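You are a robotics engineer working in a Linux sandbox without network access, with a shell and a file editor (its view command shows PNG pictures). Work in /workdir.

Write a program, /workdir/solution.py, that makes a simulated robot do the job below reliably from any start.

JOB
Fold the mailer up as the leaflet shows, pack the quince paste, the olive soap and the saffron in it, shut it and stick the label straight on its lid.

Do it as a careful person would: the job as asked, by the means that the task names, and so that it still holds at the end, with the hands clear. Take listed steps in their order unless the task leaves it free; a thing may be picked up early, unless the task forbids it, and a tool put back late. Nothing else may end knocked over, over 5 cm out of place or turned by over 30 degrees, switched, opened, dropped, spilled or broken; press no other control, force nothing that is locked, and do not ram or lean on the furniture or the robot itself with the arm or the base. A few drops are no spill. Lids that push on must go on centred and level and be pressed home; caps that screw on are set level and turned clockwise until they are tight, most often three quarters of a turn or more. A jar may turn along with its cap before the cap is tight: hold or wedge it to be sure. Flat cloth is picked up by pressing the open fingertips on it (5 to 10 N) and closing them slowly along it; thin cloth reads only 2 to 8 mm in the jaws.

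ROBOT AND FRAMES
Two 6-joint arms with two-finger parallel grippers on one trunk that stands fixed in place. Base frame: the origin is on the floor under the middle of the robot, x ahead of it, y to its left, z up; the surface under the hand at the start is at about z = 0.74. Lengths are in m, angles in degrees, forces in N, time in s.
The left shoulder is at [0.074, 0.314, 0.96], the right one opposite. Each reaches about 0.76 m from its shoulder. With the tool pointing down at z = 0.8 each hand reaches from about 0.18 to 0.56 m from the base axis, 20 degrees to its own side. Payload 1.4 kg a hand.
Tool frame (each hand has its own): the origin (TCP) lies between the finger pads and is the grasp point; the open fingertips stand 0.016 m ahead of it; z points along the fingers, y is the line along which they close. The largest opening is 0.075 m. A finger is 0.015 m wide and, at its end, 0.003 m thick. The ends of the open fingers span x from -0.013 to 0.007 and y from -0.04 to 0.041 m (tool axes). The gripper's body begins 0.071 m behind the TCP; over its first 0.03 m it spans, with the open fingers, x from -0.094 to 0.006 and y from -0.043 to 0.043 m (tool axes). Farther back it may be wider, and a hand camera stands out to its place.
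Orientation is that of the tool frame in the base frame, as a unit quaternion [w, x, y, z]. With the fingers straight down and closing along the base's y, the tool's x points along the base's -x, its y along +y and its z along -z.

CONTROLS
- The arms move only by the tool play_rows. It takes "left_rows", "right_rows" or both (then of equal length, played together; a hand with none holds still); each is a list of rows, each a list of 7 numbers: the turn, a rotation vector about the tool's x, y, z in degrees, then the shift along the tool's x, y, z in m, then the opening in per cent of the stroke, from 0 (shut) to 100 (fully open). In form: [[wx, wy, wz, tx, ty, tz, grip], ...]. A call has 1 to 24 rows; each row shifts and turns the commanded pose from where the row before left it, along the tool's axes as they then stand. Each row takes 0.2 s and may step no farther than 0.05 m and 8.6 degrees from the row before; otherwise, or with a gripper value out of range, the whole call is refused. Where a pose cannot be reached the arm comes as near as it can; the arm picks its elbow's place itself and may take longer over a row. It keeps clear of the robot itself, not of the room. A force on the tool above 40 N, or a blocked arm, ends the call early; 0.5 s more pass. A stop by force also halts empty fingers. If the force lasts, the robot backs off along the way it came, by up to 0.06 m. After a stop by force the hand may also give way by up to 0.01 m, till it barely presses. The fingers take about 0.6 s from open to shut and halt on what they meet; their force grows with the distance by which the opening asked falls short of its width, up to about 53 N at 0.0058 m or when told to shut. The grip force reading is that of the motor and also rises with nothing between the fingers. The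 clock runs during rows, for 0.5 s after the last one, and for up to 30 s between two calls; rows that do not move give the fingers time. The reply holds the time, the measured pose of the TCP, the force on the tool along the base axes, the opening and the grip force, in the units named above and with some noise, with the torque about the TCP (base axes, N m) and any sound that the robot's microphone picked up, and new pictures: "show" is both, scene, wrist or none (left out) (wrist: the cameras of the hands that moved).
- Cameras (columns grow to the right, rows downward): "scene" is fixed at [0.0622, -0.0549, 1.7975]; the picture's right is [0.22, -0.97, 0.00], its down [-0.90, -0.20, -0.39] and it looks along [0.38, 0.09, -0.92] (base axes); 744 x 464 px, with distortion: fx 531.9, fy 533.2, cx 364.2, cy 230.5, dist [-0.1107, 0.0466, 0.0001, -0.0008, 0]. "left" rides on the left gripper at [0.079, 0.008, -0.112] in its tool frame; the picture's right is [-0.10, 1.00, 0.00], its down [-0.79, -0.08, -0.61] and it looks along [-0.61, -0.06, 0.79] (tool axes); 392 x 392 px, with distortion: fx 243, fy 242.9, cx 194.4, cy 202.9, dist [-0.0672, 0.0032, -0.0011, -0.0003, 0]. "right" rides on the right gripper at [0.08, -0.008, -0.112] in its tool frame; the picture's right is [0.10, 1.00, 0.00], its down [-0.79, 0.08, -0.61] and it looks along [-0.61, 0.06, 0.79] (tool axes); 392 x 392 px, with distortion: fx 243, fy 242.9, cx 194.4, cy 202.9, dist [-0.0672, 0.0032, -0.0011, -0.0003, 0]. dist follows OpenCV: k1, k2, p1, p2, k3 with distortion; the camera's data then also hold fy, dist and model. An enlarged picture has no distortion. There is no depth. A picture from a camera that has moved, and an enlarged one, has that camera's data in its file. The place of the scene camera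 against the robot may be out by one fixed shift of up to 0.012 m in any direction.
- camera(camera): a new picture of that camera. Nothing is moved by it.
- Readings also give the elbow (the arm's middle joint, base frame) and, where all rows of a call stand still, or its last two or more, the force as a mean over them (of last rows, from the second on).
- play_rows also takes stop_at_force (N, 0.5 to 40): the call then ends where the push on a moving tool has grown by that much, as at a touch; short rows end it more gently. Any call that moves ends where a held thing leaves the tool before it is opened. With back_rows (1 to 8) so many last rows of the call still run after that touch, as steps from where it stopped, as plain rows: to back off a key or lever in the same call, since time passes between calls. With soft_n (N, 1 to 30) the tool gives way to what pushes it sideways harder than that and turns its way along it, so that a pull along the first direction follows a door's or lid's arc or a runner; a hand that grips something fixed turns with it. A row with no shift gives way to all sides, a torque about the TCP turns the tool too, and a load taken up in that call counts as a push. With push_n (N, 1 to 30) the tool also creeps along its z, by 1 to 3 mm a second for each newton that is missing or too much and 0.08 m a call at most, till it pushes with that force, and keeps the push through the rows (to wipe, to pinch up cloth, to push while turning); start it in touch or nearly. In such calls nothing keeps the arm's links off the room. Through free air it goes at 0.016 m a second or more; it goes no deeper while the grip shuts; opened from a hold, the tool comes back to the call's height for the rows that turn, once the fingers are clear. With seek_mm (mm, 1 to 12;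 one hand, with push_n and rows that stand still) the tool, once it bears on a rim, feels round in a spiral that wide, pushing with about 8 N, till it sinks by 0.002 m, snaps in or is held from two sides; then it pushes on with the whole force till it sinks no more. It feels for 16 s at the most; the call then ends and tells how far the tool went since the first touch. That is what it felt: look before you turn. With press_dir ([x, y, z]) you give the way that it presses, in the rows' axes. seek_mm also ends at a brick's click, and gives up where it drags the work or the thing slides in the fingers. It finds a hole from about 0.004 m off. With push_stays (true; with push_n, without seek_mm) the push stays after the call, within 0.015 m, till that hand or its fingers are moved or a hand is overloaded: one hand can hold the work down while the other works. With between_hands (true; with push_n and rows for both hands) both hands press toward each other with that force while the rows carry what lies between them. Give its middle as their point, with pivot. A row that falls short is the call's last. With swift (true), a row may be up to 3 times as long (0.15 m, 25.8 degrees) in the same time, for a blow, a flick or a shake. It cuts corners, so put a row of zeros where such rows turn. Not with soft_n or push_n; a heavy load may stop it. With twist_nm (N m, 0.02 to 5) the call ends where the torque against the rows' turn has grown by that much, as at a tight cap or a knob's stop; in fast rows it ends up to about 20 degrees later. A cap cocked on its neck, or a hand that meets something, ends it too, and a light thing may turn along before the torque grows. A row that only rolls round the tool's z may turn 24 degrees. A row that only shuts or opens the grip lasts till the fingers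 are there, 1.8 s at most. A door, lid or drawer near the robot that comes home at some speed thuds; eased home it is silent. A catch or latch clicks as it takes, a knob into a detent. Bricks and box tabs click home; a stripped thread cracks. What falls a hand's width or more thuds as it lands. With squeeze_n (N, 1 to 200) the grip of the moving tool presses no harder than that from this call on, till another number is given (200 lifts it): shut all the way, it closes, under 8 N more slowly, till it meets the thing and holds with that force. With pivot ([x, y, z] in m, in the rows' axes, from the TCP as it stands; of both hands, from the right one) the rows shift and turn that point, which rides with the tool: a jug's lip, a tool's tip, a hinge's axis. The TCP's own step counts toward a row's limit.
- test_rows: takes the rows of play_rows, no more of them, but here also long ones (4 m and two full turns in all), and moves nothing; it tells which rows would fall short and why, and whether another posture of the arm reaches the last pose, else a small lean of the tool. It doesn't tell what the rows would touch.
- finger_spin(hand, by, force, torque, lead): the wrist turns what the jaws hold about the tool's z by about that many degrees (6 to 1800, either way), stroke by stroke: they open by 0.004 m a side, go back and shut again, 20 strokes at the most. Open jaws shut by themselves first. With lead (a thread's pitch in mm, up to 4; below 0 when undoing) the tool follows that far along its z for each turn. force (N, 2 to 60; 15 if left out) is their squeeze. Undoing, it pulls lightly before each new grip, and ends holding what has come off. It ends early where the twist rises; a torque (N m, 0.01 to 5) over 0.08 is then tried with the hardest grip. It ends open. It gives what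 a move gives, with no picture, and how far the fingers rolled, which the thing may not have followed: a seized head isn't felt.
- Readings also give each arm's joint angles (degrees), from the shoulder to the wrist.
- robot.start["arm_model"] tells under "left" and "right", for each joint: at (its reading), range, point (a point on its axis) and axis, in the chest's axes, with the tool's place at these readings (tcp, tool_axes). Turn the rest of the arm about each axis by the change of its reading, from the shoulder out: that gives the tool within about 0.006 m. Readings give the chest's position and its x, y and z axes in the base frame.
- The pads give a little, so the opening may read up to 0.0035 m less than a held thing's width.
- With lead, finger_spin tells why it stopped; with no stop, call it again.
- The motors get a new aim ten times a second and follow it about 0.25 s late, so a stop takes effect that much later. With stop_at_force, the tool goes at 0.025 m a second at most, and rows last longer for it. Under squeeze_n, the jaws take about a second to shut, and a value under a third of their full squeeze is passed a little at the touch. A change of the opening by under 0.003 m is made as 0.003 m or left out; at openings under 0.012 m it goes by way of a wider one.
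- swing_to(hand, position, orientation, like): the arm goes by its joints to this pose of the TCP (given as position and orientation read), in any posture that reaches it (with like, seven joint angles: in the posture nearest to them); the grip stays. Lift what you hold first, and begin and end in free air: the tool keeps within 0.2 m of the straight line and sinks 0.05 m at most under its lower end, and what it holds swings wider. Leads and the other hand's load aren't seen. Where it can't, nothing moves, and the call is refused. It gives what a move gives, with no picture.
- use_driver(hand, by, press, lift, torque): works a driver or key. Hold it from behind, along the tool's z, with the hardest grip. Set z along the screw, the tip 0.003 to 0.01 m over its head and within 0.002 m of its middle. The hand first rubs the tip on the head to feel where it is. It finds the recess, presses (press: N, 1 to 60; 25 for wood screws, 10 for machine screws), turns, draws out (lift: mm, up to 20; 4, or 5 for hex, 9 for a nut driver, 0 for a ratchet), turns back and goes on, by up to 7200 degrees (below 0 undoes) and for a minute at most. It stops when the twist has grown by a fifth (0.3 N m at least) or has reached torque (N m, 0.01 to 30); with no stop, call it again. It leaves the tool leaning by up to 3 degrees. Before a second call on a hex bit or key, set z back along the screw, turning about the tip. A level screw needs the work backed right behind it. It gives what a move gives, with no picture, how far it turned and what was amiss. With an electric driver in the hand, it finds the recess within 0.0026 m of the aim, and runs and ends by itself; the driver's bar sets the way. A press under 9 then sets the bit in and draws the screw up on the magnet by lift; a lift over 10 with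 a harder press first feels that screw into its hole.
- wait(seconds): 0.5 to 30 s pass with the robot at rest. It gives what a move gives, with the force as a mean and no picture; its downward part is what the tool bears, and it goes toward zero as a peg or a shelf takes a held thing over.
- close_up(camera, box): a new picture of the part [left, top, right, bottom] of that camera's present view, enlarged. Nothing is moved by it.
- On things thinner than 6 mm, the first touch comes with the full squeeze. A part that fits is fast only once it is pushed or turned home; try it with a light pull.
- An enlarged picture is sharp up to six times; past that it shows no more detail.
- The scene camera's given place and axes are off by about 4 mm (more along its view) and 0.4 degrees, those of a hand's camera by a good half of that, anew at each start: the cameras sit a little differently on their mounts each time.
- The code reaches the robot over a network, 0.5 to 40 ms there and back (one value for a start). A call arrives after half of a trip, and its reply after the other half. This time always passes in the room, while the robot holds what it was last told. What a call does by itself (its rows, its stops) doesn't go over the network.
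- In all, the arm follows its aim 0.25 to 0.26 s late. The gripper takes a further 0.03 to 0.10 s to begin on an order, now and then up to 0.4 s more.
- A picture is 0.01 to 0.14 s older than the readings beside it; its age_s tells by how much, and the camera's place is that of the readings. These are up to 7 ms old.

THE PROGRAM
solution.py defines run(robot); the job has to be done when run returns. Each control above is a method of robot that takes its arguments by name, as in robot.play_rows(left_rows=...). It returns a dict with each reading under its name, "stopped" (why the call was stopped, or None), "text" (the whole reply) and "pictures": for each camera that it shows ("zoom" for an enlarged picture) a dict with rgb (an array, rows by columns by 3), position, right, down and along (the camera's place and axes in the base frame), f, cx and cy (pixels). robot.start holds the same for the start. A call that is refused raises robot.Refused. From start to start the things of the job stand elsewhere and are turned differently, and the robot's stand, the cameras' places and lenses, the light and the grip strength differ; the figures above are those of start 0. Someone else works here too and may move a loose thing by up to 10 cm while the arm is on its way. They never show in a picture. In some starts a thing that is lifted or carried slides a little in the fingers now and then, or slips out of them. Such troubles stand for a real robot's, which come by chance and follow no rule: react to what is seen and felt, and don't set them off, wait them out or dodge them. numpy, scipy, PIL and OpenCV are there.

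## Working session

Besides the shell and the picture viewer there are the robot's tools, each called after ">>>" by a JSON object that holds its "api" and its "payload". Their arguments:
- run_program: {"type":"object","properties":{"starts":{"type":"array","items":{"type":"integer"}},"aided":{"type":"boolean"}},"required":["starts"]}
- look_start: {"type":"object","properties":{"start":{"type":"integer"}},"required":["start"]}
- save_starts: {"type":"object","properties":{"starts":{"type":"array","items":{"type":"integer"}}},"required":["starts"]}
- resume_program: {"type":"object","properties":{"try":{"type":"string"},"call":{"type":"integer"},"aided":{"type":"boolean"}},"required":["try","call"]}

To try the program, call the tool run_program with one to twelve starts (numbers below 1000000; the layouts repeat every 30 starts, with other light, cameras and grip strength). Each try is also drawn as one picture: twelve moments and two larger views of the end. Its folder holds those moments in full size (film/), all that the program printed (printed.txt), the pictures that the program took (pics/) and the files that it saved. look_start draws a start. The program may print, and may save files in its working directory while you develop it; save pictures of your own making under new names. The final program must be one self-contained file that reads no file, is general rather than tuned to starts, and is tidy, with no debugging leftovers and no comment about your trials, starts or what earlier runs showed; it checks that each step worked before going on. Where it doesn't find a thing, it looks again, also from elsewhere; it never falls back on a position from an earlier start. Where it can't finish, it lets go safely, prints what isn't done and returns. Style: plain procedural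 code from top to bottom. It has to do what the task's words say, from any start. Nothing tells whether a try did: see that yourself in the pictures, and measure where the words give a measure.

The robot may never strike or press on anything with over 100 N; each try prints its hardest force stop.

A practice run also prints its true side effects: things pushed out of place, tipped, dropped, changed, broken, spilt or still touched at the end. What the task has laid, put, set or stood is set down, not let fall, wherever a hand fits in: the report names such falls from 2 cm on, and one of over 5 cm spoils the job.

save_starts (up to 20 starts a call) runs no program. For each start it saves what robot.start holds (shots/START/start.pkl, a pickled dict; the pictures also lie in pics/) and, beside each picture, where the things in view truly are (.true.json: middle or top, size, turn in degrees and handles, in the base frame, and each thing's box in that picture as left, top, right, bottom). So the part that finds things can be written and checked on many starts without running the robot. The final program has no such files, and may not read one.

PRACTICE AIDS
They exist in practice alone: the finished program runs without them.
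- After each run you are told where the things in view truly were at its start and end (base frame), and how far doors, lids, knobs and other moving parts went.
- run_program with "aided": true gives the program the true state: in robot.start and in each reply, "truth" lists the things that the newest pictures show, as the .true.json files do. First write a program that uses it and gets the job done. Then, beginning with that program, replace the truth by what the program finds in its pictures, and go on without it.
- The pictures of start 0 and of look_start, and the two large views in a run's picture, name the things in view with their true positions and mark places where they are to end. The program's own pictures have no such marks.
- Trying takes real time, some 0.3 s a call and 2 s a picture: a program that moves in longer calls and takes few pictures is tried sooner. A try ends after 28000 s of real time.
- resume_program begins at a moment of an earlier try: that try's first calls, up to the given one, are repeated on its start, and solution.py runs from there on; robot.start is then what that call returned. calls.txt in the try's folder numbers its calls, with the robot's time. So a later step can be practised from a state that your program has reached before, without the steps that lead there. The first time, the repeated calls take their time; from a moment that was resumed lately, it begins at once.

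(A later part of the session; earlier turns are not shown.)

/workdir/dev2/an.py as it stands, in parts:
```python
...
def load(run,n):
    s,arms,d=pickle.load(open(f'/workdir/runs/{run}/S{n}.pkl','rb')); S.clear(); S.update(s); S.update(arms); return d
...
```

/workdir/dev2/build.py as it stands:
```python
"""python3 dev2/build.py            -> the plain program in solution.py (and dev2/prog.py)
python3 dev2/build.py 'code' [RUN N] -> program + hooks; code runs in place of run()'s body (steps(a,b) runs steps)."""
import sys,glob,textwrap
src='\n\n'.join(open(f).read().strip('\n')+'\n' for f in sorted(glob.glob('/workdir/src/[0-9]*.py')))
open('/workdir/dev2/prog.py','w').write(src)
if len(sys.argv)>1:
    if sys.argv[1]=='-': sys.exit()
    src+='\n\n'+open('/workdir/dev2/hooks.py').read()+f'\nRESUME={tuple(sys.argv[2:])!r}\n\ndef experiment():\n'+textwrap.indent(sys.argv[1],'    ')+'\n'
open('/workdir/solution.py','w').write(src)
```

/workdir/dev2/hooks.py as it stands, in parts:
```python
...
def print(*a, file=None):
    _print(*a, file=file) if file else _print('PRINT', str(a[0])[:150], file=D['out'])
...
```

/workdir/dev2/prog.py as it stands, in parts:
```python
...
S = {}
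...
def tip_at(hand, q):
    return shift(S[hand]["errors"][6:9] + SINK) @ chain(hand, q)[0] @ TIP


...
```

View /tmp/sheet109.png

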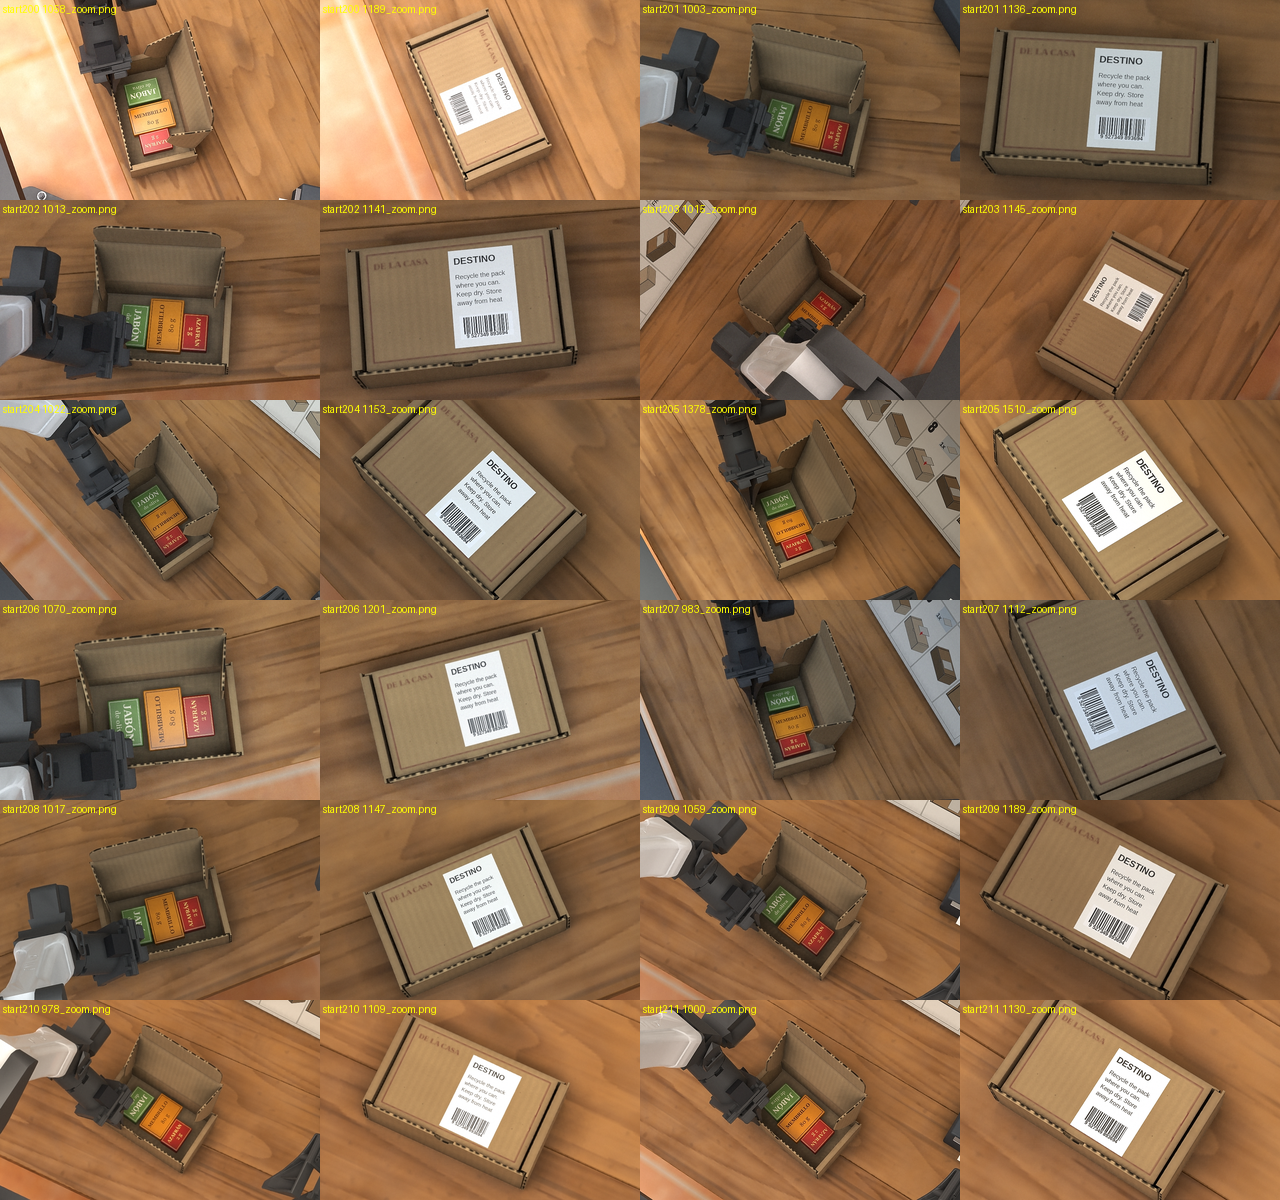

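```bash
cd /workdir; head -c 1500 runs/109_start205/calls.txt; python3 - <<'EOF'
import glob,os
from PIL import Image, ImageDraw
r='/workdir/runs/109_start205'
pics=sorted(glob.glob(r+'/pics/*.png'),key=lambda p:int(os.path.basename(p).split('_')[0]))
print([os.path.basename(p)[:-4] for p in pics[:170]])
EOF
```

```text
1 0.1 s test_rows
2 3.4 s play_rows
3 3.4 s close_up
4 3.9 s close_up
5 4.0 s test_rows
6 6.7 s play_rows
7 8.3 s wait
8 8.3 s camera
9 8.4 s test_rows
10 11.4 s play_rows
11 12.9 s wait
12 13.0 s camera
13 13.1 s test_rows
14 18.2 s play_rows
15 19.7 s wait
16 19.7 s camera
17 19.9 s test_rows
18 23.1 s play_rows
19 23.1 s close_up
20 23.5 s close_up
21 23.7 s test_rows
22 27.4 s play_rows
23 29.0 s wait
24 29.0 s camera
25 29.2 s test_rows
26 32.1 s play_rows
27 33.6 s wait
28 33.7 s camera
29 33.8 s test_rows
30 38.6 s play_rows
31 40.1 s wait
32 40.1 s camera
33 40.3 s test_rows
34 44.2 s play_rows
35 44.3 s close_up
36 44.7 s close_up
37 44.8 s close_up
38 45.0 s close_up
39 45.1 s close_up
40 45.2 s close_up
41 45.3 s close_up
42 45.4 s close_up
43 45.5 s close_up
44 45.6 s close_up
45 45.7 s test_rows
46 45.8 s test_rows
47 45.8 s test_rows
48 45.9 s test_rows
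49 48.6 s play_rows
50 50.2 s wait
51 50.2 s camera
52 50.3 s test_rows
53 51.4 s play_rows
54 51.5 s test_rows
55 52.6 s play_rows
56 52.7 s test_rows
57 53.8 s play_rows
58 53.8 s test_rows
59 55.0 s play_rows
60 55.0 s test_rows
61 58.6 s play_rows
62 58.6 s test_rows
63 60.4 s play_rows
64 60.4 s test_rows
65 62.0 s play_rows
66 62.0 s test_rows
67 63.5 s play_rows
68 63.6 s test_rows
69 65.1 s play_rows
70 65.2 s test_rows
71 66.1 s play_rows
72 66.2 s test_rows
73 67.5 s play_rows
74 67.5 s test_rows
75 69.5 s play_rows
76 69.5 s close_up
77 69.6 s close_up
78 69.7 s close_up
79 69.8 s close_up
80 69.9 s cl['000_scene', '000_left', '000_right', '003_zoom', '004_zoom', '009_left', '014_left', '019_left', '022_zoom', '023_zoom', '029_right', '033_right', '038_right', '042_zoom', '043_zoom', '044_zoom', '045_zoom', '046_zoom', '047_zoom', '048_zoom', '049_zoom', '050_zoom', '051_zoom', '059_left', '087_zoom', '088_zoom', '089_zoom', '090_zoom', '091_zoom', '092_zoom', '109_zoom', '110_zoom', '111_zoom', '112_zoom', '113_zoom', '114_zoom', '129_zoom', '130_zoom', '131_zoom', '132_zoom', '133_zoom', '134_zoom', '149_zoom', '150_zoom', '151_zoom', '152_zoom', '153_zoom', '154_zoom', '168_zoom', '169_zoom', '170_zoom', '171_zoom', '172_zoom', '174_zoom', '188_zoom', '189_zoom', '190_zoom', '191_zoom', '192_zoom', '193_zoom', '208_zoom', '209_zoom', '210_zoom', '211_zoom', '212_zoom', '213_zoom', '227_zoom', '228_zoom', '229_zoom', '230_zoom', '231_zoom', '232_zoom', '247_zoom', '248_zoom', '249_zoom', '250_zoom', '251_zoom', '252_zoom', '266_zoom', '267_zoom', '268_zoom', '269_zoom', '270_zoom', '271_zoom', '285_zoom', '286_zoom', '287_zoom', '288_zoom', '289_zoom', '290_zoom', '319_zoom', '320_zoom', '321_zoom', '322_zoom', '323_zoom', '324_zoom', '325_zoom', '326_zoom',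 '340_zoom', '341_zoom', '342_zoom', '343_zoom', '344_zoom', '345_zoom', '359_zoom', '360_zoom', '361_zoom', '362_zoom', '363_zoom', '364_zoom', '378_zoom', '379_zoom', '380_zoom', '381_zoom', '382_zoom', '383_zoom', '397_zoom', '398_zoom', '399_zoom', '400_zoom', '401_zoom', '402_zoom', '416_zoom', '417_zoom', '418_zoom', '419_zoom', '420_zoom', '421_zoom', '435_zoom', '436_zoom', '437_zoom', '438_zoom', '439_zoom', '440_zoom', '453_zoom', '454_zoom', '455_zoom', '456_zoom', '457_zoom', '458_zoom', '472_zoom', '473_zoom', '474_zoom', '475_zoom', '476_zoom', '477_zoom', '491_zoom', '492_zoom', '493_zoom', '494_zoom', '495_zoom', '496_zoom', '503_left', '529_zoom', '530_zoom', '531_zoom', '532_zoom', '533_zoom', '534_zoom', '535_zoom', '536_zoom', '537_zoom', '549_zoom', '550_zoom', '562_zoom', '563_zoom', '567_left', '571_left', '575_left', '578_zoom']
```

```bash
cd /workdir; python3 - <<'EOF'
import glob,os
from PIL import Image, ImageDraw
r='/workdir/runs/109_start205/pics/'
names=[47,88,110,130,150,169,189,209,228,248,267,286,322,341,360,379,398,417,436,454,473,492]
W,H=213,133
sheet=Image.new('RGB',(W*6,H*4+200))
for k,n in enumerate(names):
    im=Image.open(r+f'{n:03d}_zoom.png').convert('RGB').resize((W,H),Image.LANCZOS)
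    ImageDraw.Draw(im).text((3,3),str(n),fill=(255,255,0))
    sheet.paste(im,(k%6*W,k//6*H))
sheet.paste(Image.open(r+'000_scene.png').convert('RGB').resize((320,200)),(0,4*H))
r='/workdir/runs/109_start203/pics/'
pics=sorted(glob.glob(r+'*.png'),key=lambda p:int(os.path.basename(p).split('_')[0]))
pics=[p for p in pics if 880<int(os.path.basename(p).split('_')[0])<960 and 'zoom' in p]
for j,p in enumerate(pics[:3]):
    im=Image.open(p).convert('RGB').resize((320,200)); ImageDraw.Draw(im).text((3,3),'203 '+os.path.basename(p),fill=(255,255,0)); sheet.paste(im,(320*(j+1),4*H))
sheet.save('/tmp/s.png')
EOF
```

```text
(no output)
```

View /tmp/s.png

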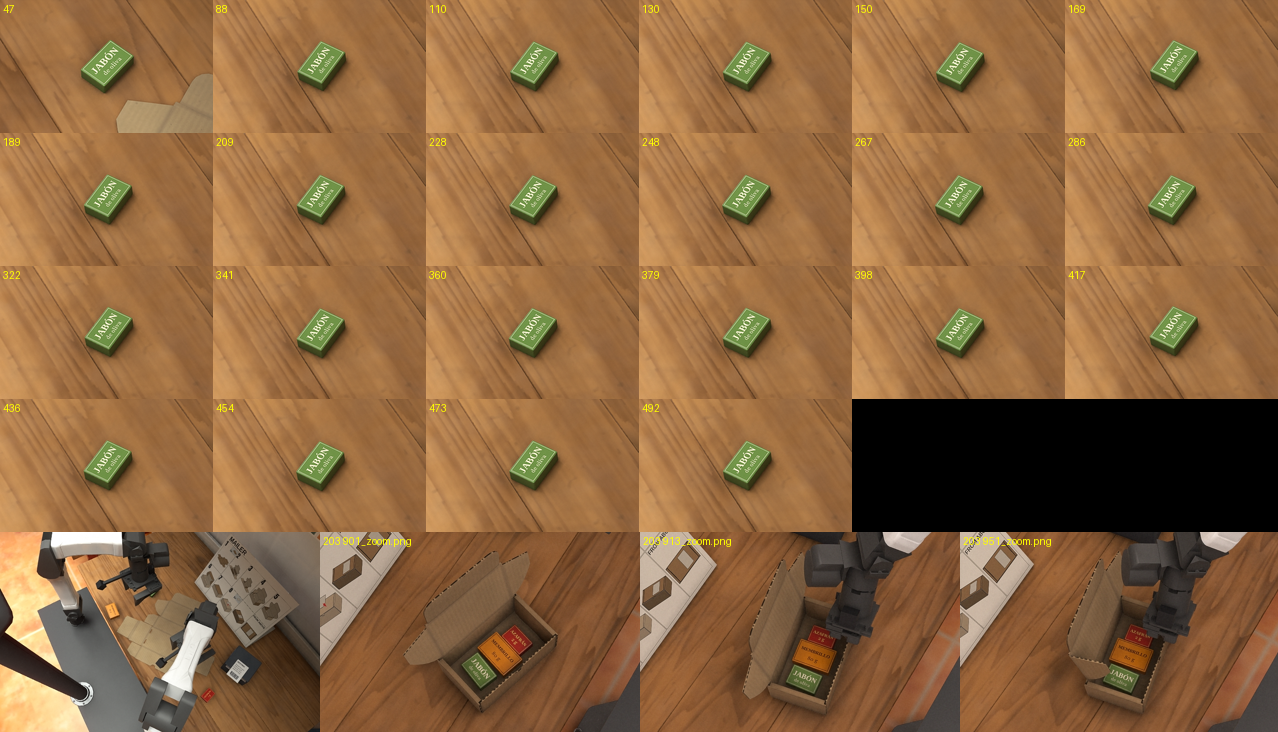

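```bash
cd /workdir; python3 - <<'EOF'
import glob,os,json
import numpy as np, cv2
from PIL import Image, ImageDraw
r='/workdir/runs/109_start205/pics/'
names=[49,90,112,132,152,171,191,211,230,250,269,288,324,343,362,381,400,419,438,456,475,494]
W,H=213,133
sheet=Image.new('RGB',(W*6,H*4))
for k,n in enumerate(names):
    im=Image.open(r+f'{n:03d}_zoom.png').convert('RGB')
    j=json.load(open(r+f'{n:03d}_zoom.json'))
    a=np.log(np.float32(im)+4); m=((a[...,1]-a[...,2])>0.9)
    ys,xs=np.nonzero(m)
    d=np.array(j['along'])+np.array(j['right'])*(xs.mean()-j['cx'])/j['f']+np.array(j['down'])*(ys.mean()-j['cy'])/j['f']
    p=np.array(j['position']); p=p+d*(0.755-p[2])/d[2]
    print(n,p[:2].round(3),end='; ')
    im=im.resize((W,H),Image.LANCZOS)
    ImageDraw.Draw(im).text((3,3),str(n),fill=(255,255,0))
    sheet.paste(im,(k%6*W,k//6*H))
sheet.save('/tmp/s.png')
EOF
sed -n 76,115p runs/109_start205/calls.txt | tr '\n' ';'
```

```text
49 [0.215 0.331]; 90 [0.215 0.33 ]; 112 [0.216 0.329]; 132 [0.216 0.329]; 152 [0.216 0.329]; 171 [0.216 0.329]; 191 [0.216 0.329]; 211 [0.216 0.329]; 230 [0.217 0.329]; 250 [0.217 0.329]; 269 [0.217 0.329]; 288 [0.218 0.33 ]; 324 [0.218 0.331]; 343 [0.218 0.33 ]; 362 [0.218 0.33 ]; 381 [0.219 0.33 ]; 400 [0.219 0.331]; 419 [0.219 0.331]; 438 [0.219 0.331]; 456 [0.219 0.331]; 475 [0.219 0.331]; 494 [0.226 0.333]; 76 69.5 s close_up;77 69.6 s close_up;78 69.7 s close_up;79 69.8 s close_up;80 69.9 s close_up;81 69.9 s close_up;82 70.4 s test_rows;83 70.4 s test_rows;84 70.5 s test_rows;85 70.5 s test_rows;86 74.5 s play_rows;87 74.6 s test_rows;88 79.9 s play_rows;89 80.0 s test_rows;90 81.7 s play_rows;91 81.7 s test_rows;92 83.3 s play_rows;93 83.3 s test_rows;94 87.5 s play_rows;95 87.5 s close_up;96 87.6 s close_up;97 87.7 s close_up;98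 87.7 s close_up;99 87.9 s close_up;100 87.9 s close_up;101 88.3 s test_rows;102 88.4 s test_rows;103 88.4 s test_rows;104 91.2 s play_rows;105 91.3 s test_rows;106 96.6 s play_rows;107 96.7 s test_rows;108 98.6 s play_rows;109 98.6 s test_rows;110 100.2 s play_rows;111 100.2 s test_rows;112 103.2 s play_rows;113 103.2 s close_up;114 103.2 s close_up;115 103.4 s close_up;
```

View /tmp/s.png

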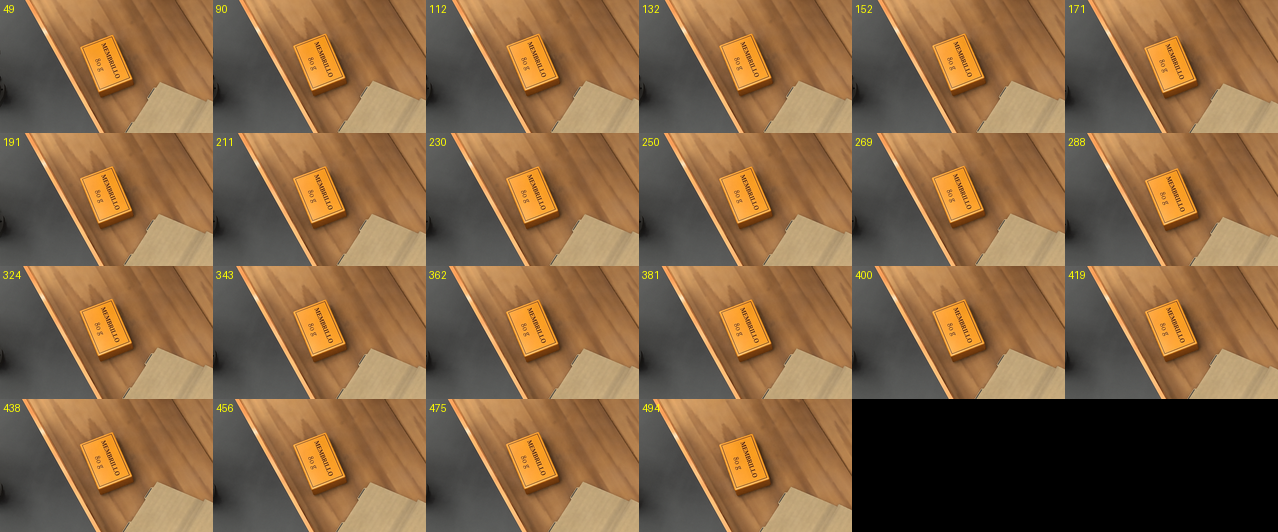

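```bash
cd /workdir; cat dev2/hooks.py; grep -l "shove" runs/*/log.txt | tr '\n' ' '; grep -h -B1 -A3 "shove" runs/102_start55/log.txt | cut -c1-260 | head -40
```

```text
# ================= development hooks
import re as _re, sys as _sys, pickle as _pk, traceback as _tb, time as _time, functools as _ft
D = dict(mis=-1, n=0, truth={}, gauge=np.eye(4), log=[], shots=[], cheat=False, depth=0, fresh=[])
_NAMES = {"front wall": "front", "back wall": "back", "lid": "lid", "tuck flap": "tuck"}
for _s in HANDS:
    for _a, _b in (("front ear", "front ear"), ("back ear", "back ear"), ("lid wing", "wing"), ("outer wall", "outer"), ("wall top", "top"), ("inner wall", "inner")):
        _NAMES[f"{_s} {_a}"] = f"{_s} {_b}"
def _short(k): return ''.join(w[0] for w in k.split()).upper() if ' ' in k else k[:2]
def say(*a): print(*a, file=D['out'])
def true_angles(): return {_NAMES[k[7:]]: t["now"] for k, t in D["truth"].items() if "now" in t and k[7:] in _NAMES}
def true_pose(name="mailer"):
    t = D["truth"].get(name)
    if t is None: return None
    z = TABLE + CARD / 2 if name == "mailer" else t["centre"][2] - t["size"][2] / 2
    return D["gauge"] @ level(*t["centre"][:2], t["yaw"], z)
def fmt(T): return 'None' if T is None else f"({T[0,3]*1000:.0f},{T[1,3]*1000:.0f},{yaw_of(T):.1f})"
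def off(A, B):
    if A is None or B is None: return '-'
    E = np.linalg.inv(B) @ A
    return f"[{E[0,3]*1000:.1f},{E[1,3]*1000:.1f},{yaw_of(E):.1f}]"
def state():
    M = true_pose()
    return f"M{fmt(M)} t{D['truth'].get('mailer',{}).get('tilt')} mine{off(S['M'], M)} " + ' '.join(f"{_short(k)}{v:.0f}" for k, v in sorted(true_angles().items()) if abs(v) > 1.5)
_call = call
def call(name, **kw):
    r = _call(name, **kw)
    D["n"] += 1
    if name == "test_rows":
        if "fall short" in r["text"]: say(f"  ?? {D['n']} {[f.name + ':' + str(f.lineno) for f in _tb.extract_stack()[-5:-2]]} " + _re.sub(r"(, \d+)+ ", "..", r["text"])[:200])
        return r
    if "truth" in r:
        D["truth"].update({t["name"]: t for t in r["truth"]}); D["fresh"] = [t["name"] for t in r["truth"]]
    stack = [f.name for f in _tb.extract_stack() if f.filename == say.__code__.co_filename and f.name not in ('call', 'drive', 'go', 'fly', 'wrapper', 'run', 'experiment', 'steps', '<lambda>', 'traced', 'attempt')]
    line = next((f.lineno for f in _tb.extract_stack()[::-1] if f.name == stack[-1]), 0) if stack else 0
    if "left_position" in r:
        Mi = np.linalg.inv(S["M"]); s = f"{D['n']} {r.get('time_s', 0):.0f}s {stack[-1] if stack else ''}:{line}"
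        for h in HANDS:
            if h + "_rows" in kw:
                T, A = pose(h), aimed(h)
                s += f" |{h[0]} p{np.round(apply(Mi, T[:3, 3]) * 1000).astype(int).tolist()} e{np.round(Mi[:3, :3] @ (T[:3, 3] - A[:3, 3]) * 1000).astype(int).tolist()} F{np.round(Mi[:3, :3] @ r[h + '_ft_force']).astype(int).tolist()} g{r[h + '_opening'] * 1000:.0f}" + (f"/{r[h + '_grasp_force']:.0f}" if r[h + '_grasp_force'] > 2 else '')
        s = s.replace(', ', ',')
        if "truth" in r: s += ' |' + state()
        heard = [l for l in r["text"].splitlines() if "heard" in l.lower()]
        if r.get("stopped") or "out of reach" in r["text"] or heard:
            note = f"  !! {D['n']} {stack[-1] if stack else ''}:{line} {r.get('stopped') or ''} {' '.join(heard)} " + ' '.join(l for l in r['text'].splitlines() if 'out of reach' in l)[:200]
            s += '\n' + note
            if "held thing" not in note: say(note[:260])
        print(s, file=D['calls'])
        D["log"].append(dict(n=D["n"], fn=stack, line=line, q={h: joints(h) for h in HANDS}, aim={h: S[h]["aim"] for h in HANDS}, gap={h: r[h + "_opening"] for h in HANDS},
                             F={h: r[h + "_ft_force"] for h in HANDS}, errors={h: S[h]["errors"] for h in HANDS}, M=S["M"], true=true_pose(), angles=true_angles(), mine=dict(S["angles"])))
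    return r
_snapshot = snapshot
def snapshot(camera, box=None):
    pic = _snapshot(camera, box)
    stack = [f.name for f in _tb.extract_stack() if f.filename == say.__code__.co_filename and f.name not in ('wrapper', 'run', 'experiment', 'steps', '<lambda>', 'snapshot')]
    D["shots"].append(dict(n=D["n"], fn=stack, pic={k: (cv2.imencode('.png', v)[1] if k == 'rgb' else v) for k, v in pic.items() if k != 'log'}, truth=dict(D["truth"]), fresh=D["fresh"], gauge=D["gauge"],
                           M=S["M"], angles=dict(S["angles"]), q={h: joints(h) for h in HANDS}, tip={h: pose(h) for h in HANDS}, gap={h: opening(h) for h in HANDS}, held=S["held"], ask=D.get("ask"),
                           things=dict(S["things"])))
    return pic
def checkpoint():
    _pk.dump(({k: v for k, v in S.items() if k != "robot" and k not in HANDS}, {h: {**S[h], "sightings": S[h]["sightings"] if not S["angles"] else []} for h in HANDS},
              {k: D[k] for k in ("n", "truth", "gauge")}), open(f"S{D['n']}.pkl", "wb"))
def _wrap(name, save):
    f = globals()[name]
    @_ft.wraps(f)
    def wrapper(*a, **kw):
        if save and not __import__('os').path.exists(f"S{D['n']}.pkl"): checkpoint()
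        n0, t0 = D["n"], S["reply"].get("time_s", 0)
        args = ','.join(fmt(x) if isinstance(x, np.ndarray) and x.shape == (4, 4) else str(x) for x in a if not callable(x))
        D["depth"] += 1
        try:
            r = f(*a, **kw)
        except Trouble as e:
            say(f"{'.' * D['depth']}{name}({args}) @{n0}-{D['n']} TROUBLE {e} {state()}"); raise
        finally:
            D["depth"] -= 1
        extra = state()
        if name == "find": extra = f"{fmt(r)} off{off(r, true_pose(a[0]))}" + ('' if S["things"][a[0]][1] == SIZES[a[0]] else ' STANDS')
        if name in ("pick", "shove", "stow"):
            t = D["truth"].get(a[0]); extra = f"{bool(r)} " + (f"{fmt(true_pose(a[0]))} in box{off(true_pose(a[0]), true_pose())} z{t['centre'][2]} t{t['tilt']}" if t else '')
        if name in ("take_label", "lay_label", "press_label"):
            t = D["truth"].get("label"); extra += f" label{off(true_pose('label'), true_pose())} z{t['foot_top_z']} t{t['tilt']}" if t else ''
        if name == "sight": extra = f"{len(S[a[0]]['sightings'])} views miss{np.round(calibrate(a[0]), 1)} err{np.round(S[a[0]]['errors'][:6], 1)} {np.round(S[a[0]]['errors'][6:9] * 1000)}"; args = a[0]
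        say(f"{'.' * (D['depth'] + 1)}{name}({args}) @{n0}-{D['n']} {S['reply'].get('time_s', 0):.0f}s {extra}")
        return r
    globals()[name] = wrapper
_find_blank = find_blank
def find_blank():
    r = _find_blank()
    if "mailer" in D["truth"] and not D.get("gauged"):
        D["gauge"] = np.eye(4); D["gauge"] = S["M"] @ np.linalg.inv(true_pose()); D["gauged"] = True
    return r
_see = see
def see(creases={}, **kw):
    D["ask"] = dict(creases)
    n0 = len(D["shots"]); M0 = S["M"]
    if S["held"]: follow(); M0 = S["M"]
    held = S["held"]
    try: _see(creases)
    finally:
        ta = true_angles()
        say('.' * (D['depth'] + 1) + f"see @{D['n']} {''.join(s['pic']['camera'][0] for s in D['shots'][n0:])} {off(M0, true_pose())}->{off(S['M'], true_pose())} m{D['mis']:.2f} " + ' '.join(f"{'*' * (k in creases)}{_short(k)}{v:.0f}/{ta.get(k, np.nan):.0f}" for k, v in S["angles"].items() if k in creases or abs(v - ta.get(k, v)) > 6))
    if D["cheat"]:
        S["M"] = true_pose(); S["M"] = level(*S["M"][:2, 3], yaw_of(S["M"])); S["held"] = held
        S["angles"].update({k: ta.get(k, v) for k, v in S["angles"].items()})
_mismatch = mismatch
def mismatch(*a):
    D["mis"] = _mismatch(*a); return D["mis"]
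for _n in ("sight find shove pick drag break_crease raise_back crease_back push_front_wall pinch carry hand_over push_ear stand_back_wall_up roll_side latch_side "
           "withdraw stow pack push_wing bend_tuck take_over_tuck lower_lid press_lid take_label lay_label press_label").split():
    if _n in globals(): _wrap(_n, _n not in ("find", "sight", "pick"))
def steps(a=0, b=99, cheat=None):
    if cheat is not None: D["cheat"] = cheat
    for k, (step, name) in list(enumerate(STEPS))[a:b]:
        checkpoint(); say(f"== {k} {step.__name__} @{D['n']} {S['reply'].get('time_s', 0):.0f}s real {_time.time() - D['t0']:.0f}s cpu {_time.process_time():.0f}s")
        def traced():
            try: step()
            except Trouble as e:
                say("FAIL", e, [f"{f.name}:{f.lineno}" for f in _tb.extract_tb(e.__traceback__) if f.name not in ('wrapper', 'traced', 'require')], f"@{D['n']}"); checkpoint()
                scene_of(apply(S["M"], corners([0.4, 0.4, 0.2])), 0); raise
        if not attempt(traced, D.get("tries", 3)): raise Trouble("gave up")
def run(robot):
    D.update(out=open("log.txt", "w", buffering=1), calls=open("calls_log.txt", "w", buffering=1), t0=_time.time(), n=0, log=[], shots=[], truth={}, gauge=np.eye(4), gauged=False)
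    np.set_printoptions(precision=1, suppress=True)
    if not RESUME: begin(robot)
    else:
        S["robot"] = robot
        cands = [_pk.load(open(f"/workdir/runs/{a}/S{b}.pkl", "rb")) for a, b in zip(RESUME[::2], RESUME[1::2])]
        s, arms, d = min(cands, key=lambda c: np.abs(np.array(c[0]["reply"]["chest position"]) - robot.start.get("chest position", 0)).sum() * 1000 + sum(np.abs(np.array(c[0]["reply"][h + "_joint angles"]) - robot.start.get(h + "_joint angles", 0)).sum() for h in HANDS) + abs(c[0]["reply"]["time_s"] - robot.start.get("time_s", 0)))
        S.update({'clicks': 0, 'latched': [], **s}); S.update(arms); D.update(d, gauged=True)
    try:
        experiment()
    except Trouble as e:
        say("TROUBLE", e, [f"{f.name}:{f.lineno}" for f in _tb.extract_tb(e.__traceback__) if f.name not in ('wrapper', 'run', 'experiment', 'steps', 'require')])
        try:
            scene_of(apply(S["M"], corners([0.4, 0.4, 0.2])), 0); [snapshot(h) for h in HANDS]
        except Exception: pass
    except Exception:
        say(_tb.format_exc()[-900:])
    finally:
        checkpoint(); say(f"== end @{D['n']} {S['reply'].get('time_s', 0):.0f}s real {_time.time() - D['t0']:.0f}s cpu {_time.process_time():.0f}s", state())
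        _pk.dump(D["log"], open("log.pkl", "wb")); _pk.dump(D["shots"], open("shots.pkl", "wb"))
_drive = drive
def drive(paths, hold=0, **options):
    n = D.get("fine")
    if not n: return _drive(paths, hold, **options)
    total = max(map(len, paths.values()))
    for k in range(0, total, n):
        _drive({h: p[min(k, len(p) - 1):k + n] for h, p in paths.items()}, hold if k + n >= total else 0, **options)
_print = print
def print(*a, file=None):
    _print(*a, file=file) if file else _print('PRINT', str(a[0])[:150], file=D['out'])
def probe_limits(hand):
    q0 = np.array([-20.0 * SIGN[hand], 20, 90, 40, 80, 0]); out = []
    def ok(q):
        qs = [*np.linspace(read_joints(hand), q0, 8)[1:], *np.linspace(q0, q, 17)[1:]]
        poses = [S[hand]["command"], *(chain(hand, q)[0] for q in qs)]
        moves = [np.linalg.inv(a) @ b for a, b in zip(poses, poses[1:])]
        t = call("test_rows", **{hand + "_rows": [[float(v) for v in (*rotvec(m[:3, :3]), *m[:3, 3], 100)] for m in moves]})["text"]
        return "fall short" not in t
    o = D['out']; D['out'] = open('/dev/null', 'w')
    for j, lim in ((3, 88), (5, 118), (5, -118), (4, 2), (2, 2)):
        a, b = q0[j], lim + 8 * np.sign(lim - q0[j])
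        for _ in range(7):
            q = q0.copy(); q[j] = (a + b) / 2
            a, b = (q[j], b) if ok(q) else (a, q[j])
        out.append((j, round(a, 1)))
    D['out'] = o; say('limits', hand, out, S[hand]["errors"][:6])
runs/076_start25/log.txt runs/085_start15/log.txt runs/085_start25/log.txt runs/086_start25/log.txt runs/086_start7/log.txt runs/093_start25/log.txt runs/098_start55/log.txt runs/098_start56/log.txt runs/102_start55/log.txt runs/103_start77/log.txt .find(saffron) @89-91 86s (383,-244,12.6) off[1.4,2.2,-0.3]
  ?? 93 ['set_aside:1243', 'wrapper:2162', 'shove:1184'] left hand would fall short: row 14..(row 14: the arm would meet the robot's body; short by 0.023 m and 0.0 degrees; another posture of the arm reaches the last pose)
  ?? 94 ['set_aside:1243', 'wrapper:2162', 'shove:1184'] left hand would fall short: row 11 (row 11: the arm would meet the robot's body; short by 0.019 m and 0.0 degrees; another posture of the arm reaches the last pose)
.shove(quince paste) @91-105 100s True (334,354,-82.1) in box[-271.5,154.3,-24.0] z0.749 t0
.find(olive soap) @105-107 100s (380,492,33.5) off[-1.0,-0.5,3.6]
.find(quince paste) @107-109 100s (334,353,97.9) off[0.5,-0.5,179.9]
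.find(saffron) @109-111 100s (383,-244,13.2) off[0.7,1.9,0.3]
```

```bash
cd /workdir; grep -h "shove(" runs/*/log.txt | cut -c1-150; python3 dev2/build.py 'steps(0,1)
find("label"); [find(n) for n in CARTONS]
set_aside("olive soap"); find("olive soap"); find("quince paste")
D["fine"]=3
shove("quince paste"); find("quince paste")'
```

```text
.shove(quince paste) @46-48 TROUBLE a move fell short M(347,47,-58.3) t0 mine[-0.0,0.0,-0.0] 
.shove(olive soap) @81-91 86s True (281,329,-14.0) in box[-182.9,336.5,-5.0] z0.749 t0
.shove(quince paste) @78-85 TROUBLE left hand would fall short: row 5 (row 5: the arm would meet the robot's body; short by 0.013 m and 0.0 degrees; a
.shove(quince paste) @81-97 77s False (218,322,-96.3) in box[-301.3,35.0,-38.0] z0.749 t0
.shove(quince paste) @61-75 71s True (274,272,19.5) in box[-50.0,-202.1,162.0] z0.749 t0
.shove(quince paste) @81-93 86s True (294,221,25.5) in box[-32.5,-149.5,169.0] z0.749 t0
.shove(quince paste) @89-103 92s True (276,324,-97.3) in box[-272.2,85.2,-39.0] z0.749 t0
.shove(quince paste) @117-131 119s True (278,318,-96.1) in box[-270.6,87.7,-38.0] z0.749 t0
..shove(saffron) @850-861 842s True (379,-213,-74.6) in box[307.2,-1.3,18.0] z0.748 t0
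..shove(saffron) @869-880 862s True (379,-213,-74.6) in box[307.2,-1.3,18.0] z0.748 t0
..shove(saffron) @888-899 882s True (379,-213,-74.6) in box[307.2,-1.3,18.0] z0.748 t0
..shove(saffron) @907-918 902s True (379,-213,-74.6) in box[307.2,-1.3,18.0] z0.748 t0
..shove(saffron) @926-937 921s True (379,-213,-74.6) in box[307.2,-1.3,18.0] z0.748 t0
..shove(saffron) @939-939 921s False (379,-213,-74.6) in box[307.2,-1.3,18.0] z0.748 t0
..shove(saffron) @986-986 997s False (379,-213,-74.6) in box[313.2,-8.5,17.0] z0.748 t0
..shove(saffron) @1039-1050 1092s True (379,-213,-74.6) in box[311.2,-6.6,17.0] z0.748 t0
..shove(saffron) @1052-1052 1092s False (379,-213,-74.6) in box[311.2,-6.6,17.0] z0.748 t0
.shove(quince paste) @91-105 100s True (334,354,-82.1) in box[-271.5,154.3,-24.0] z0.749 t0
..shove(saffron) @1387-1399 1256s True (653,-131,18.0) in box[152.0,315.4,126.0] z0.748 t0
```

>>> {"api": "run_program", "payload": {"starts": [205], "aided": true}}

```text
start 205: the program ran to its end; ended at 99 s after 132 calls; force stops 0; side effects: none; picture: runs/110_start205/film.png
truly, at the start (base frame, m): mailer middle [0.35, 0.046, 0.741], turned -58.0 degrees; quince paste middle [0.22, 0.32, 0.749], turned -96.0 degrees; mailer inside top [0.353, 0.049, 0.743], turned -58.0 degrees; olive soap middle [0.446, 0.321, 0.749], turned 20.0 degrees; saffron middle [0.386, -0.241, 0.748], turned 13.0 degrees; label middle [0.53, -0.228, 0.815], turned -73.0 degrees; mailer right front ear middle [0.338, -0.095, 0.741], turned to -0.0 degrees (shut 90.0, open 0.0); mailer right outer wall middle [0.416, -0.061, 0.741], turned to -0.0 degrees (shut 90.0, open 0.0); mailer front wall middle [0.277, 0.001, 0.741], turned to 0.0 degrees (shut 90.0, open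 0.0); mailer right wall top middle [0.435, -0.091, 0.741], turned to 0.0 degrees (shut 90.0, open 0.0); mailer right inner wall middle [0.454, -0.121, 0.741], turned to 0.0 degrees (shut 90.0, open 0.0); mailer right back ear middle [0.482, -0.005, 0.741], turned to 0.0 degrees (shut 90.0, open 0.0); mailer left wall top middle [0.265, 0.184, 0.741], turned to 0.0 degrees (shut 90.0, open 0.0); mailer left outer wall middle [0.283, 0.154, 0.741], turned to -0.0 degrees (shut 90.0, open 0.0); mailer left inner wall middle [0.246, 0.214, 0.741], turned to 0.0 degrees (shut 90.0, open 0.0); mailer left back ear middle [0.362, 0.188, 0.741], turned to 0.0 degrees (shut 90.0, open 0.0)
truly, at the end (base frame, m): mailer middle [0.35, 0.046, 0.741], turned -58.0 degrees; quince paste middle [0.22, 0.32, 0.749], turned -96.0 degrees; mailer inside top [0.353, 0.049, 0.743], turned -58.0 degrees; olive soap middle [0.388, 0.479, 0.749], turned 29.0 degrees; saffron middle [0.386, -0.241, 0.748], turned 13.0 degrees; label middle [0.53, -0.228, 0.815], turned -73.0 degrees; mailer left inner wall middle [0.246, 0.214, 0.741], turned to 0.0 degrees (shut 90.0, open 0.0); mailer left wall top middle [0.265, 0.184, 0.741], turned to 0.0 degrees (shut 90.0, open 0.0); mailer left back ear middle [0.362, 0.188, 0.741], turned to 0.0 degrees (shut 90.0, open 0.0); mailer left lid wing middle [0.44, 0.227, 0.741], turned to 0.0 degrees (shut 90.0, open 0.0); mailer left outer wall middle [0.283, 0.154, 0.741], turned to -0.0 degrees (shut 90.0, open 0.0); mailer left front ear middle [0.218, 0.098, 0.741], turned to -0.0 degrees (shut 90.0, open 0.0)
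truly, parts that move: mailer right front ear turns from 90 (shut) to 0 (open) degrees: -0 at the start, -0 to -0 on the way, -0 at the end; mailer right outer wall turns from 90 (shut) to 0 (open) degrees: -0 at the start, -0 to -0 on the way, -0 at the end; mailer front wall turns from 90 (shut) to 0 (open) degrees: 0 at the start, 0 to 0 on the way, 0 at the end; mailer right wall top turns from 90 (shut) to 0 (open) degrees: 0 at the start, 0 to 0 on the way, 0 at the end; mailer right inner wall turns from 90 (shut) to 0 (open) degrees: 0 at the start, 0 to 0 on the way, 0 at the end; mailer right back ear turns from 90 (shut) to 0 (open) degrees: 0 at the start, 0 to 0 on the way, 0 at the end; mailer left wall top turns from 90 (shut) to 0 (open) degrees: 0 at the start, 0 to 0 on the way, 0 at the end; mailer left outer wall turns from 90 (shut) to 0 (open) degrees: -0 at the start, -0 to -0 on the way, -0 at the end
```

```bash
cd /workdir; tail -12 runs/110_start205/log.txt | cut -c1-220; grep shove runs/110_start205/calls_log.txt | cut -d'|' -f1,2 | cut -c1-120; ls runs/110_start205/*.pkl; python3 - <<'EOF'
import pickle,sys,numpy as np
sys.path.insert(0,'/workdir/dev2')
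import prog as P
np.set_printoptions(precision=3,suppress=True)
L=pickle.load(open('/workdir/runs/110_start205/log.pkl','rb'))
import glob
f=sorted(glob.glob('/workdir/runs/110_start205/S*.pkl'),key=lambda p:int(p.split('/S')[-1][:-4]))[-1]
s,arms,d=pickle.load(open(f,'rb')); P.S.update(s); P.S.update(arms)
for l in L:
    if 'shove' in l['fn']:
        T=P.tip_at('left',l['q']['left']); print(l['n'],T[:3,3],T[:3,2],T[:3,0],l['q']['left'].round(0),np.array(l['F']['left']))
EOF
```

```text
.sight(right) @20-36 44s 3 views miss[1.8 1.9 1.1] err[-0.6 -1.9  1.8 -1.5 -2.  -2.4] [-3. 14.  0.]
.find(label) @36-38 44s (528,-213,-72.6) off[-0.8,0.7,-0.2]
.find(olive soap) @38-40 44s (438,333,22.7) off[-0.6,-0.7,2.2]
.find(quince paste) @40-42 44s (213,329,84.0) off[1.7,0.6,179.5]
.find(saffron) @42-44 44s (384,-228,13.2) off[0.3,0.2,-0.3]
.pick(olive soap,left,0,20,0) @47-63 60s True (440,336,21.5) in box[-183.5,229.0,79.0] z0.858 t0
.find(olive soap) @75-77 70s (379,491,31.6) off[-0.8,0.1,2.1]
.find(quince paste) @77-79 70s (213,329,84.6) off[1.5,0.5,-179.9]
  ?? 81 ['experiment:2331', 'wrapper:2226', 'shove:1219'] left hand would fall short: row 14 (row 14: the arm would meet the robot's body; short by 0.012 m and 0.0 degrees; another posture of the arm reaches the last pos
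.shove(quince paste) @79-130 99s True (213,331,-95.5) in box[-301.3,35.0,-38.0] z0.749 t0
.find(quince paste) @130-132 99s (213,329,84.3) off[2.4,0.6,179.8]
== end @132 99s real 104s cpu 4s M(345,58,-57.5) t0 mine[-0.0,-0.0,0.0] 
84 72s shove:1221 |l p[-397,119,208] e[1,1,3] F[-1,4,2] g28 
86 74s shove:1221 |l p[-373,115,183] e[2,1,2] F[-1,4,2] g0/38 
88 75s shove:1221 |l p[-350,108,160] e[1,0,3] F[0,2,1] g0/38 
90 76s shove:1221 |l p[-327,100,137] e[1,1,4] F[0,2,2] g0/38 
92 77s shove:1221 |l p[-306,87,115] e[0,2,4] F[1,1,1] g0/38 
94 78s shove:1221 |l p[-292,77,100] e[1,2,3] F[1,2,0] g0/38 
96 79s shove:1222 |l p[-294,68,85] e[2,1,3] F[-1,1,2] g0/38 
98 80s shove:1222 |l p[-298,57,67] e[1,-2,-1] F[0,1,1] g0/38 
100 82s shove:1222 |l p[-302,48,52] e[-1,-2,0] F[0,1,2] g0/38 
102 83s shove:1222 |l p[-305,41,37] e[0,-1,-1] F[-1,0,2] g0/37 
104 84s shove:1222 |l p[-307,36,24] e[0,-2,-1] F[-1,1,1] g0/38 
106 85s shove:1222 |l p[-307,32,14] e[0,-5,-3] F[0,1,3] g0/38 
108 86s shove:1222 |l p[-289,58,15] e[11,11,-1] F[-1,-3,1] g0/38 
110 88s shove:1222 |l p[-281,73,15] e[10,10,-2] F[-1,-5,1] g0/38 
112 89s shove:1222 |l p[-270,89,15] e[11,11,-2] F[-1,-2,0] g0/38 
114 90s shove:1222 |l p[-264,99,14] e[11,11,-2] F[-1,-2,0] g0/38 
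116 91s shove:1223 |l p[-274,89,53] e[1,1,2] F[0,-1,-2] g0/38 
118 92s shove:1223 |l p[-274,88,88] e[1,0,1] F[1,1,-3] g0/38 
120 93s shove:1224 |l p[-299,105,112] e[1,1,3] F[0,0,-2] g0/38 
122 95s shove:1224 |l p[-325,115,136] e[1,0,2] F[1,2,0] g0/38 
124 96s shove:1224 |l p[-352,121,163] e[1,0,3] F[0,-2,-3] g0/38 
126 97s shove:1224 |l p[-379,123,187] e[1,-1,3] F[1,2,-1] g0/38 
128 98s shove:1224 |l p[-404,122,213] e[1,-1,2] F[1,0,-1] g0/38 
130 99s shove:1224 |l p[-422,120,231] e[1,-1,3] F[0,0,-1] g0/38 
runs/110_start205/S0.pkl
runs/110_start205/S132.pkl
runs/110_start205/S79.pkl
runs/110_start205/log.pkl
runs/110_start205/shots.pkl
84 [0.232 0.457 0.949] [ 0.111  0.117 -0.987] [-0.914 -0.377 -0.147] [-37.  -7. 113.  65.  92. -14.] [2.2 3.1 2.1]
86 [0.242 0.434 0.924] [ 0.102  0.081 -0.992] [-0.995 -0.007 -0.103] [-29.  -7. 119.  61.  91. -28.] [2.6 3.  1.9]
88 [0.248 0.412 0.902] [ 0.084  0.05  -0.995] [-0.933  0.355 -0.061] [-21.  -7. 124.  58.  91. -42.] [1.7 1.2 1.2]
90 [0.253 0.388 0.879] [ 0.063  0.024 -0.998] [-0.733  0.68  -0.03 ] [-13.  -8. 130.  54.  91. -56.] [1.9 0.8 2.3]
92 [0.254 0.363 0.857] [ 0.034  0.007 -0.999] [-0.427  0.904 -0.008] [ -5.  -8. 136.  50.  90. -70.] [1.7 0.1 1.4]
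94 [0.253 0.345 0.841] [ 0.015 -0.001 -1.   ] [-0.189  0.982 -0.004] [ -0.  -8. 140.  48.  90. -79.] [2.  0.3 0.4]
96 [0.244 0.342 0.826] [ 0.014 -0.003 -1.   ] [-0.189  0.982 -0.006] [  1.  -8. 143.  44.  90. -78.] [-0.1  1.1  2.3]
98 [0.233 0.34  0.808] [-0.007 -0.003 -1.   ] [-0.189  0.982 -0.001] [  1.  -6. 147.  39.  90. -78.] [0.5 0.9 0.9]
100 [0.224 0.339 0.794] [-0.006 -0.003 -1.   ] [-0.192  0.981 -0.001] [  2.  -6. 151.  35.  90. -77.] [0.6 0.4 1.6]
102 [0.216 0.338 0.779] [-0.006 -0.003 -1.   ] [-0.19   0.982 -0.002] [  2.  -4. 154.  30.  90. -77.] [-0.1  0.7  1.8]
104 [0.21  0.336 0.765] [-0.005 -0.003 -1.   ] [-0.189  0.982 -0.002] [  3.  -2. 157.  25.  90. -76.] [0.2 1.2 1.1]
106 [0.207 0.335 0.755] [-0.012 -0.012 -1.   ] [-0.19   0.982 -0.01 ] [  3.   1. 158.  22.  89. -76.] [0.6 0.6 3. ]
108 [0.239 0.333 0.757] [ 0.05  -0.016 -0.999] [-0.173  0.985 -0.024] [  3.   3. 155.  19.  89. -77.] [-3.5 -0.8  1.4]
110 [0.256 0.335 0.756] [ 0.048 -0.015 -0.999] [-0.177  0.984 -0.023] [  2.   7. 151.  20.  89. -78.] [-4.1 -2.   0.9]
112 [0.275 0.334 0.756] [ 0.053 -0.015 -0.999] [-0.175  0.984 -0.024] [  2.  10. 147.  20.  89. -78.] [-2.2  0.   0.2]
114 [0.287 0.334 0.756] [ 0.052 -0.015 -0.999] [-0.176  0.984 -0.024] [  2.  12. 144.  21.  89. -78.] [-2.5 -0.4  0.3]
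116 [0.273 0.337 0.795] [ 0.01  -0.002 -1.   ] [-0.194  0.981 -0.003] [  2.   4. 141.  34.  90. -77.] [-0.6  0.  -1.5]
118 [0.272 0.336 0.829] [ 0.008 -0.001 -1.   ] [-0.194  0.981 -0.003] [  2.  -1. 137.  44.  90. -77.] [ 1.1  0.1 -3.4]
120 [0.273 0.367 0.854] [ 0.046  0.014 -0.999] [-0.541  0.841 -0.013] [ -6.  -3. 132.  48.  91. -63.] [ 0.  -0.2 -1.6]
122 [0.268 0.394 0.878] [ 0.071  0.03  -0.997] [-0.815  0.578 -0.041] [-14.  -4. 126.  53.  91. -50.] [ 1.7  0.2 -0.5]
124 [0.258 0.42  0.904] [ 0.091  0.056 -0.994] [-0.969  0.233 -0.076] [-23.  -5. 121.  58.  91. -36.] [-1.8 -1.5 -3. ]
126 [0.246 0.444 0.929] [ 0.102  0.089 -0.991] [-0.983 -0.142 -0.114] [-31.  -5. 116.  62.  91. -23.] [ 1.9 -0.1 -0.6]
128 [0.231 0.465 0.955] [ 0.105  0.125 -0.987] [-0.856 -0.494 -0.154] [-39.  -6. 110.  66.  92.  -9.] [ 0.  -0.6 -1.4]
130 [0.22  0.478 0.973] [ 0.108  0.156 -0.982] [-0.699 -0.691 -0.186] [-45.  -7. 107.  69.  92.  -0.] [-0.1 -0.4 -1.2]
```

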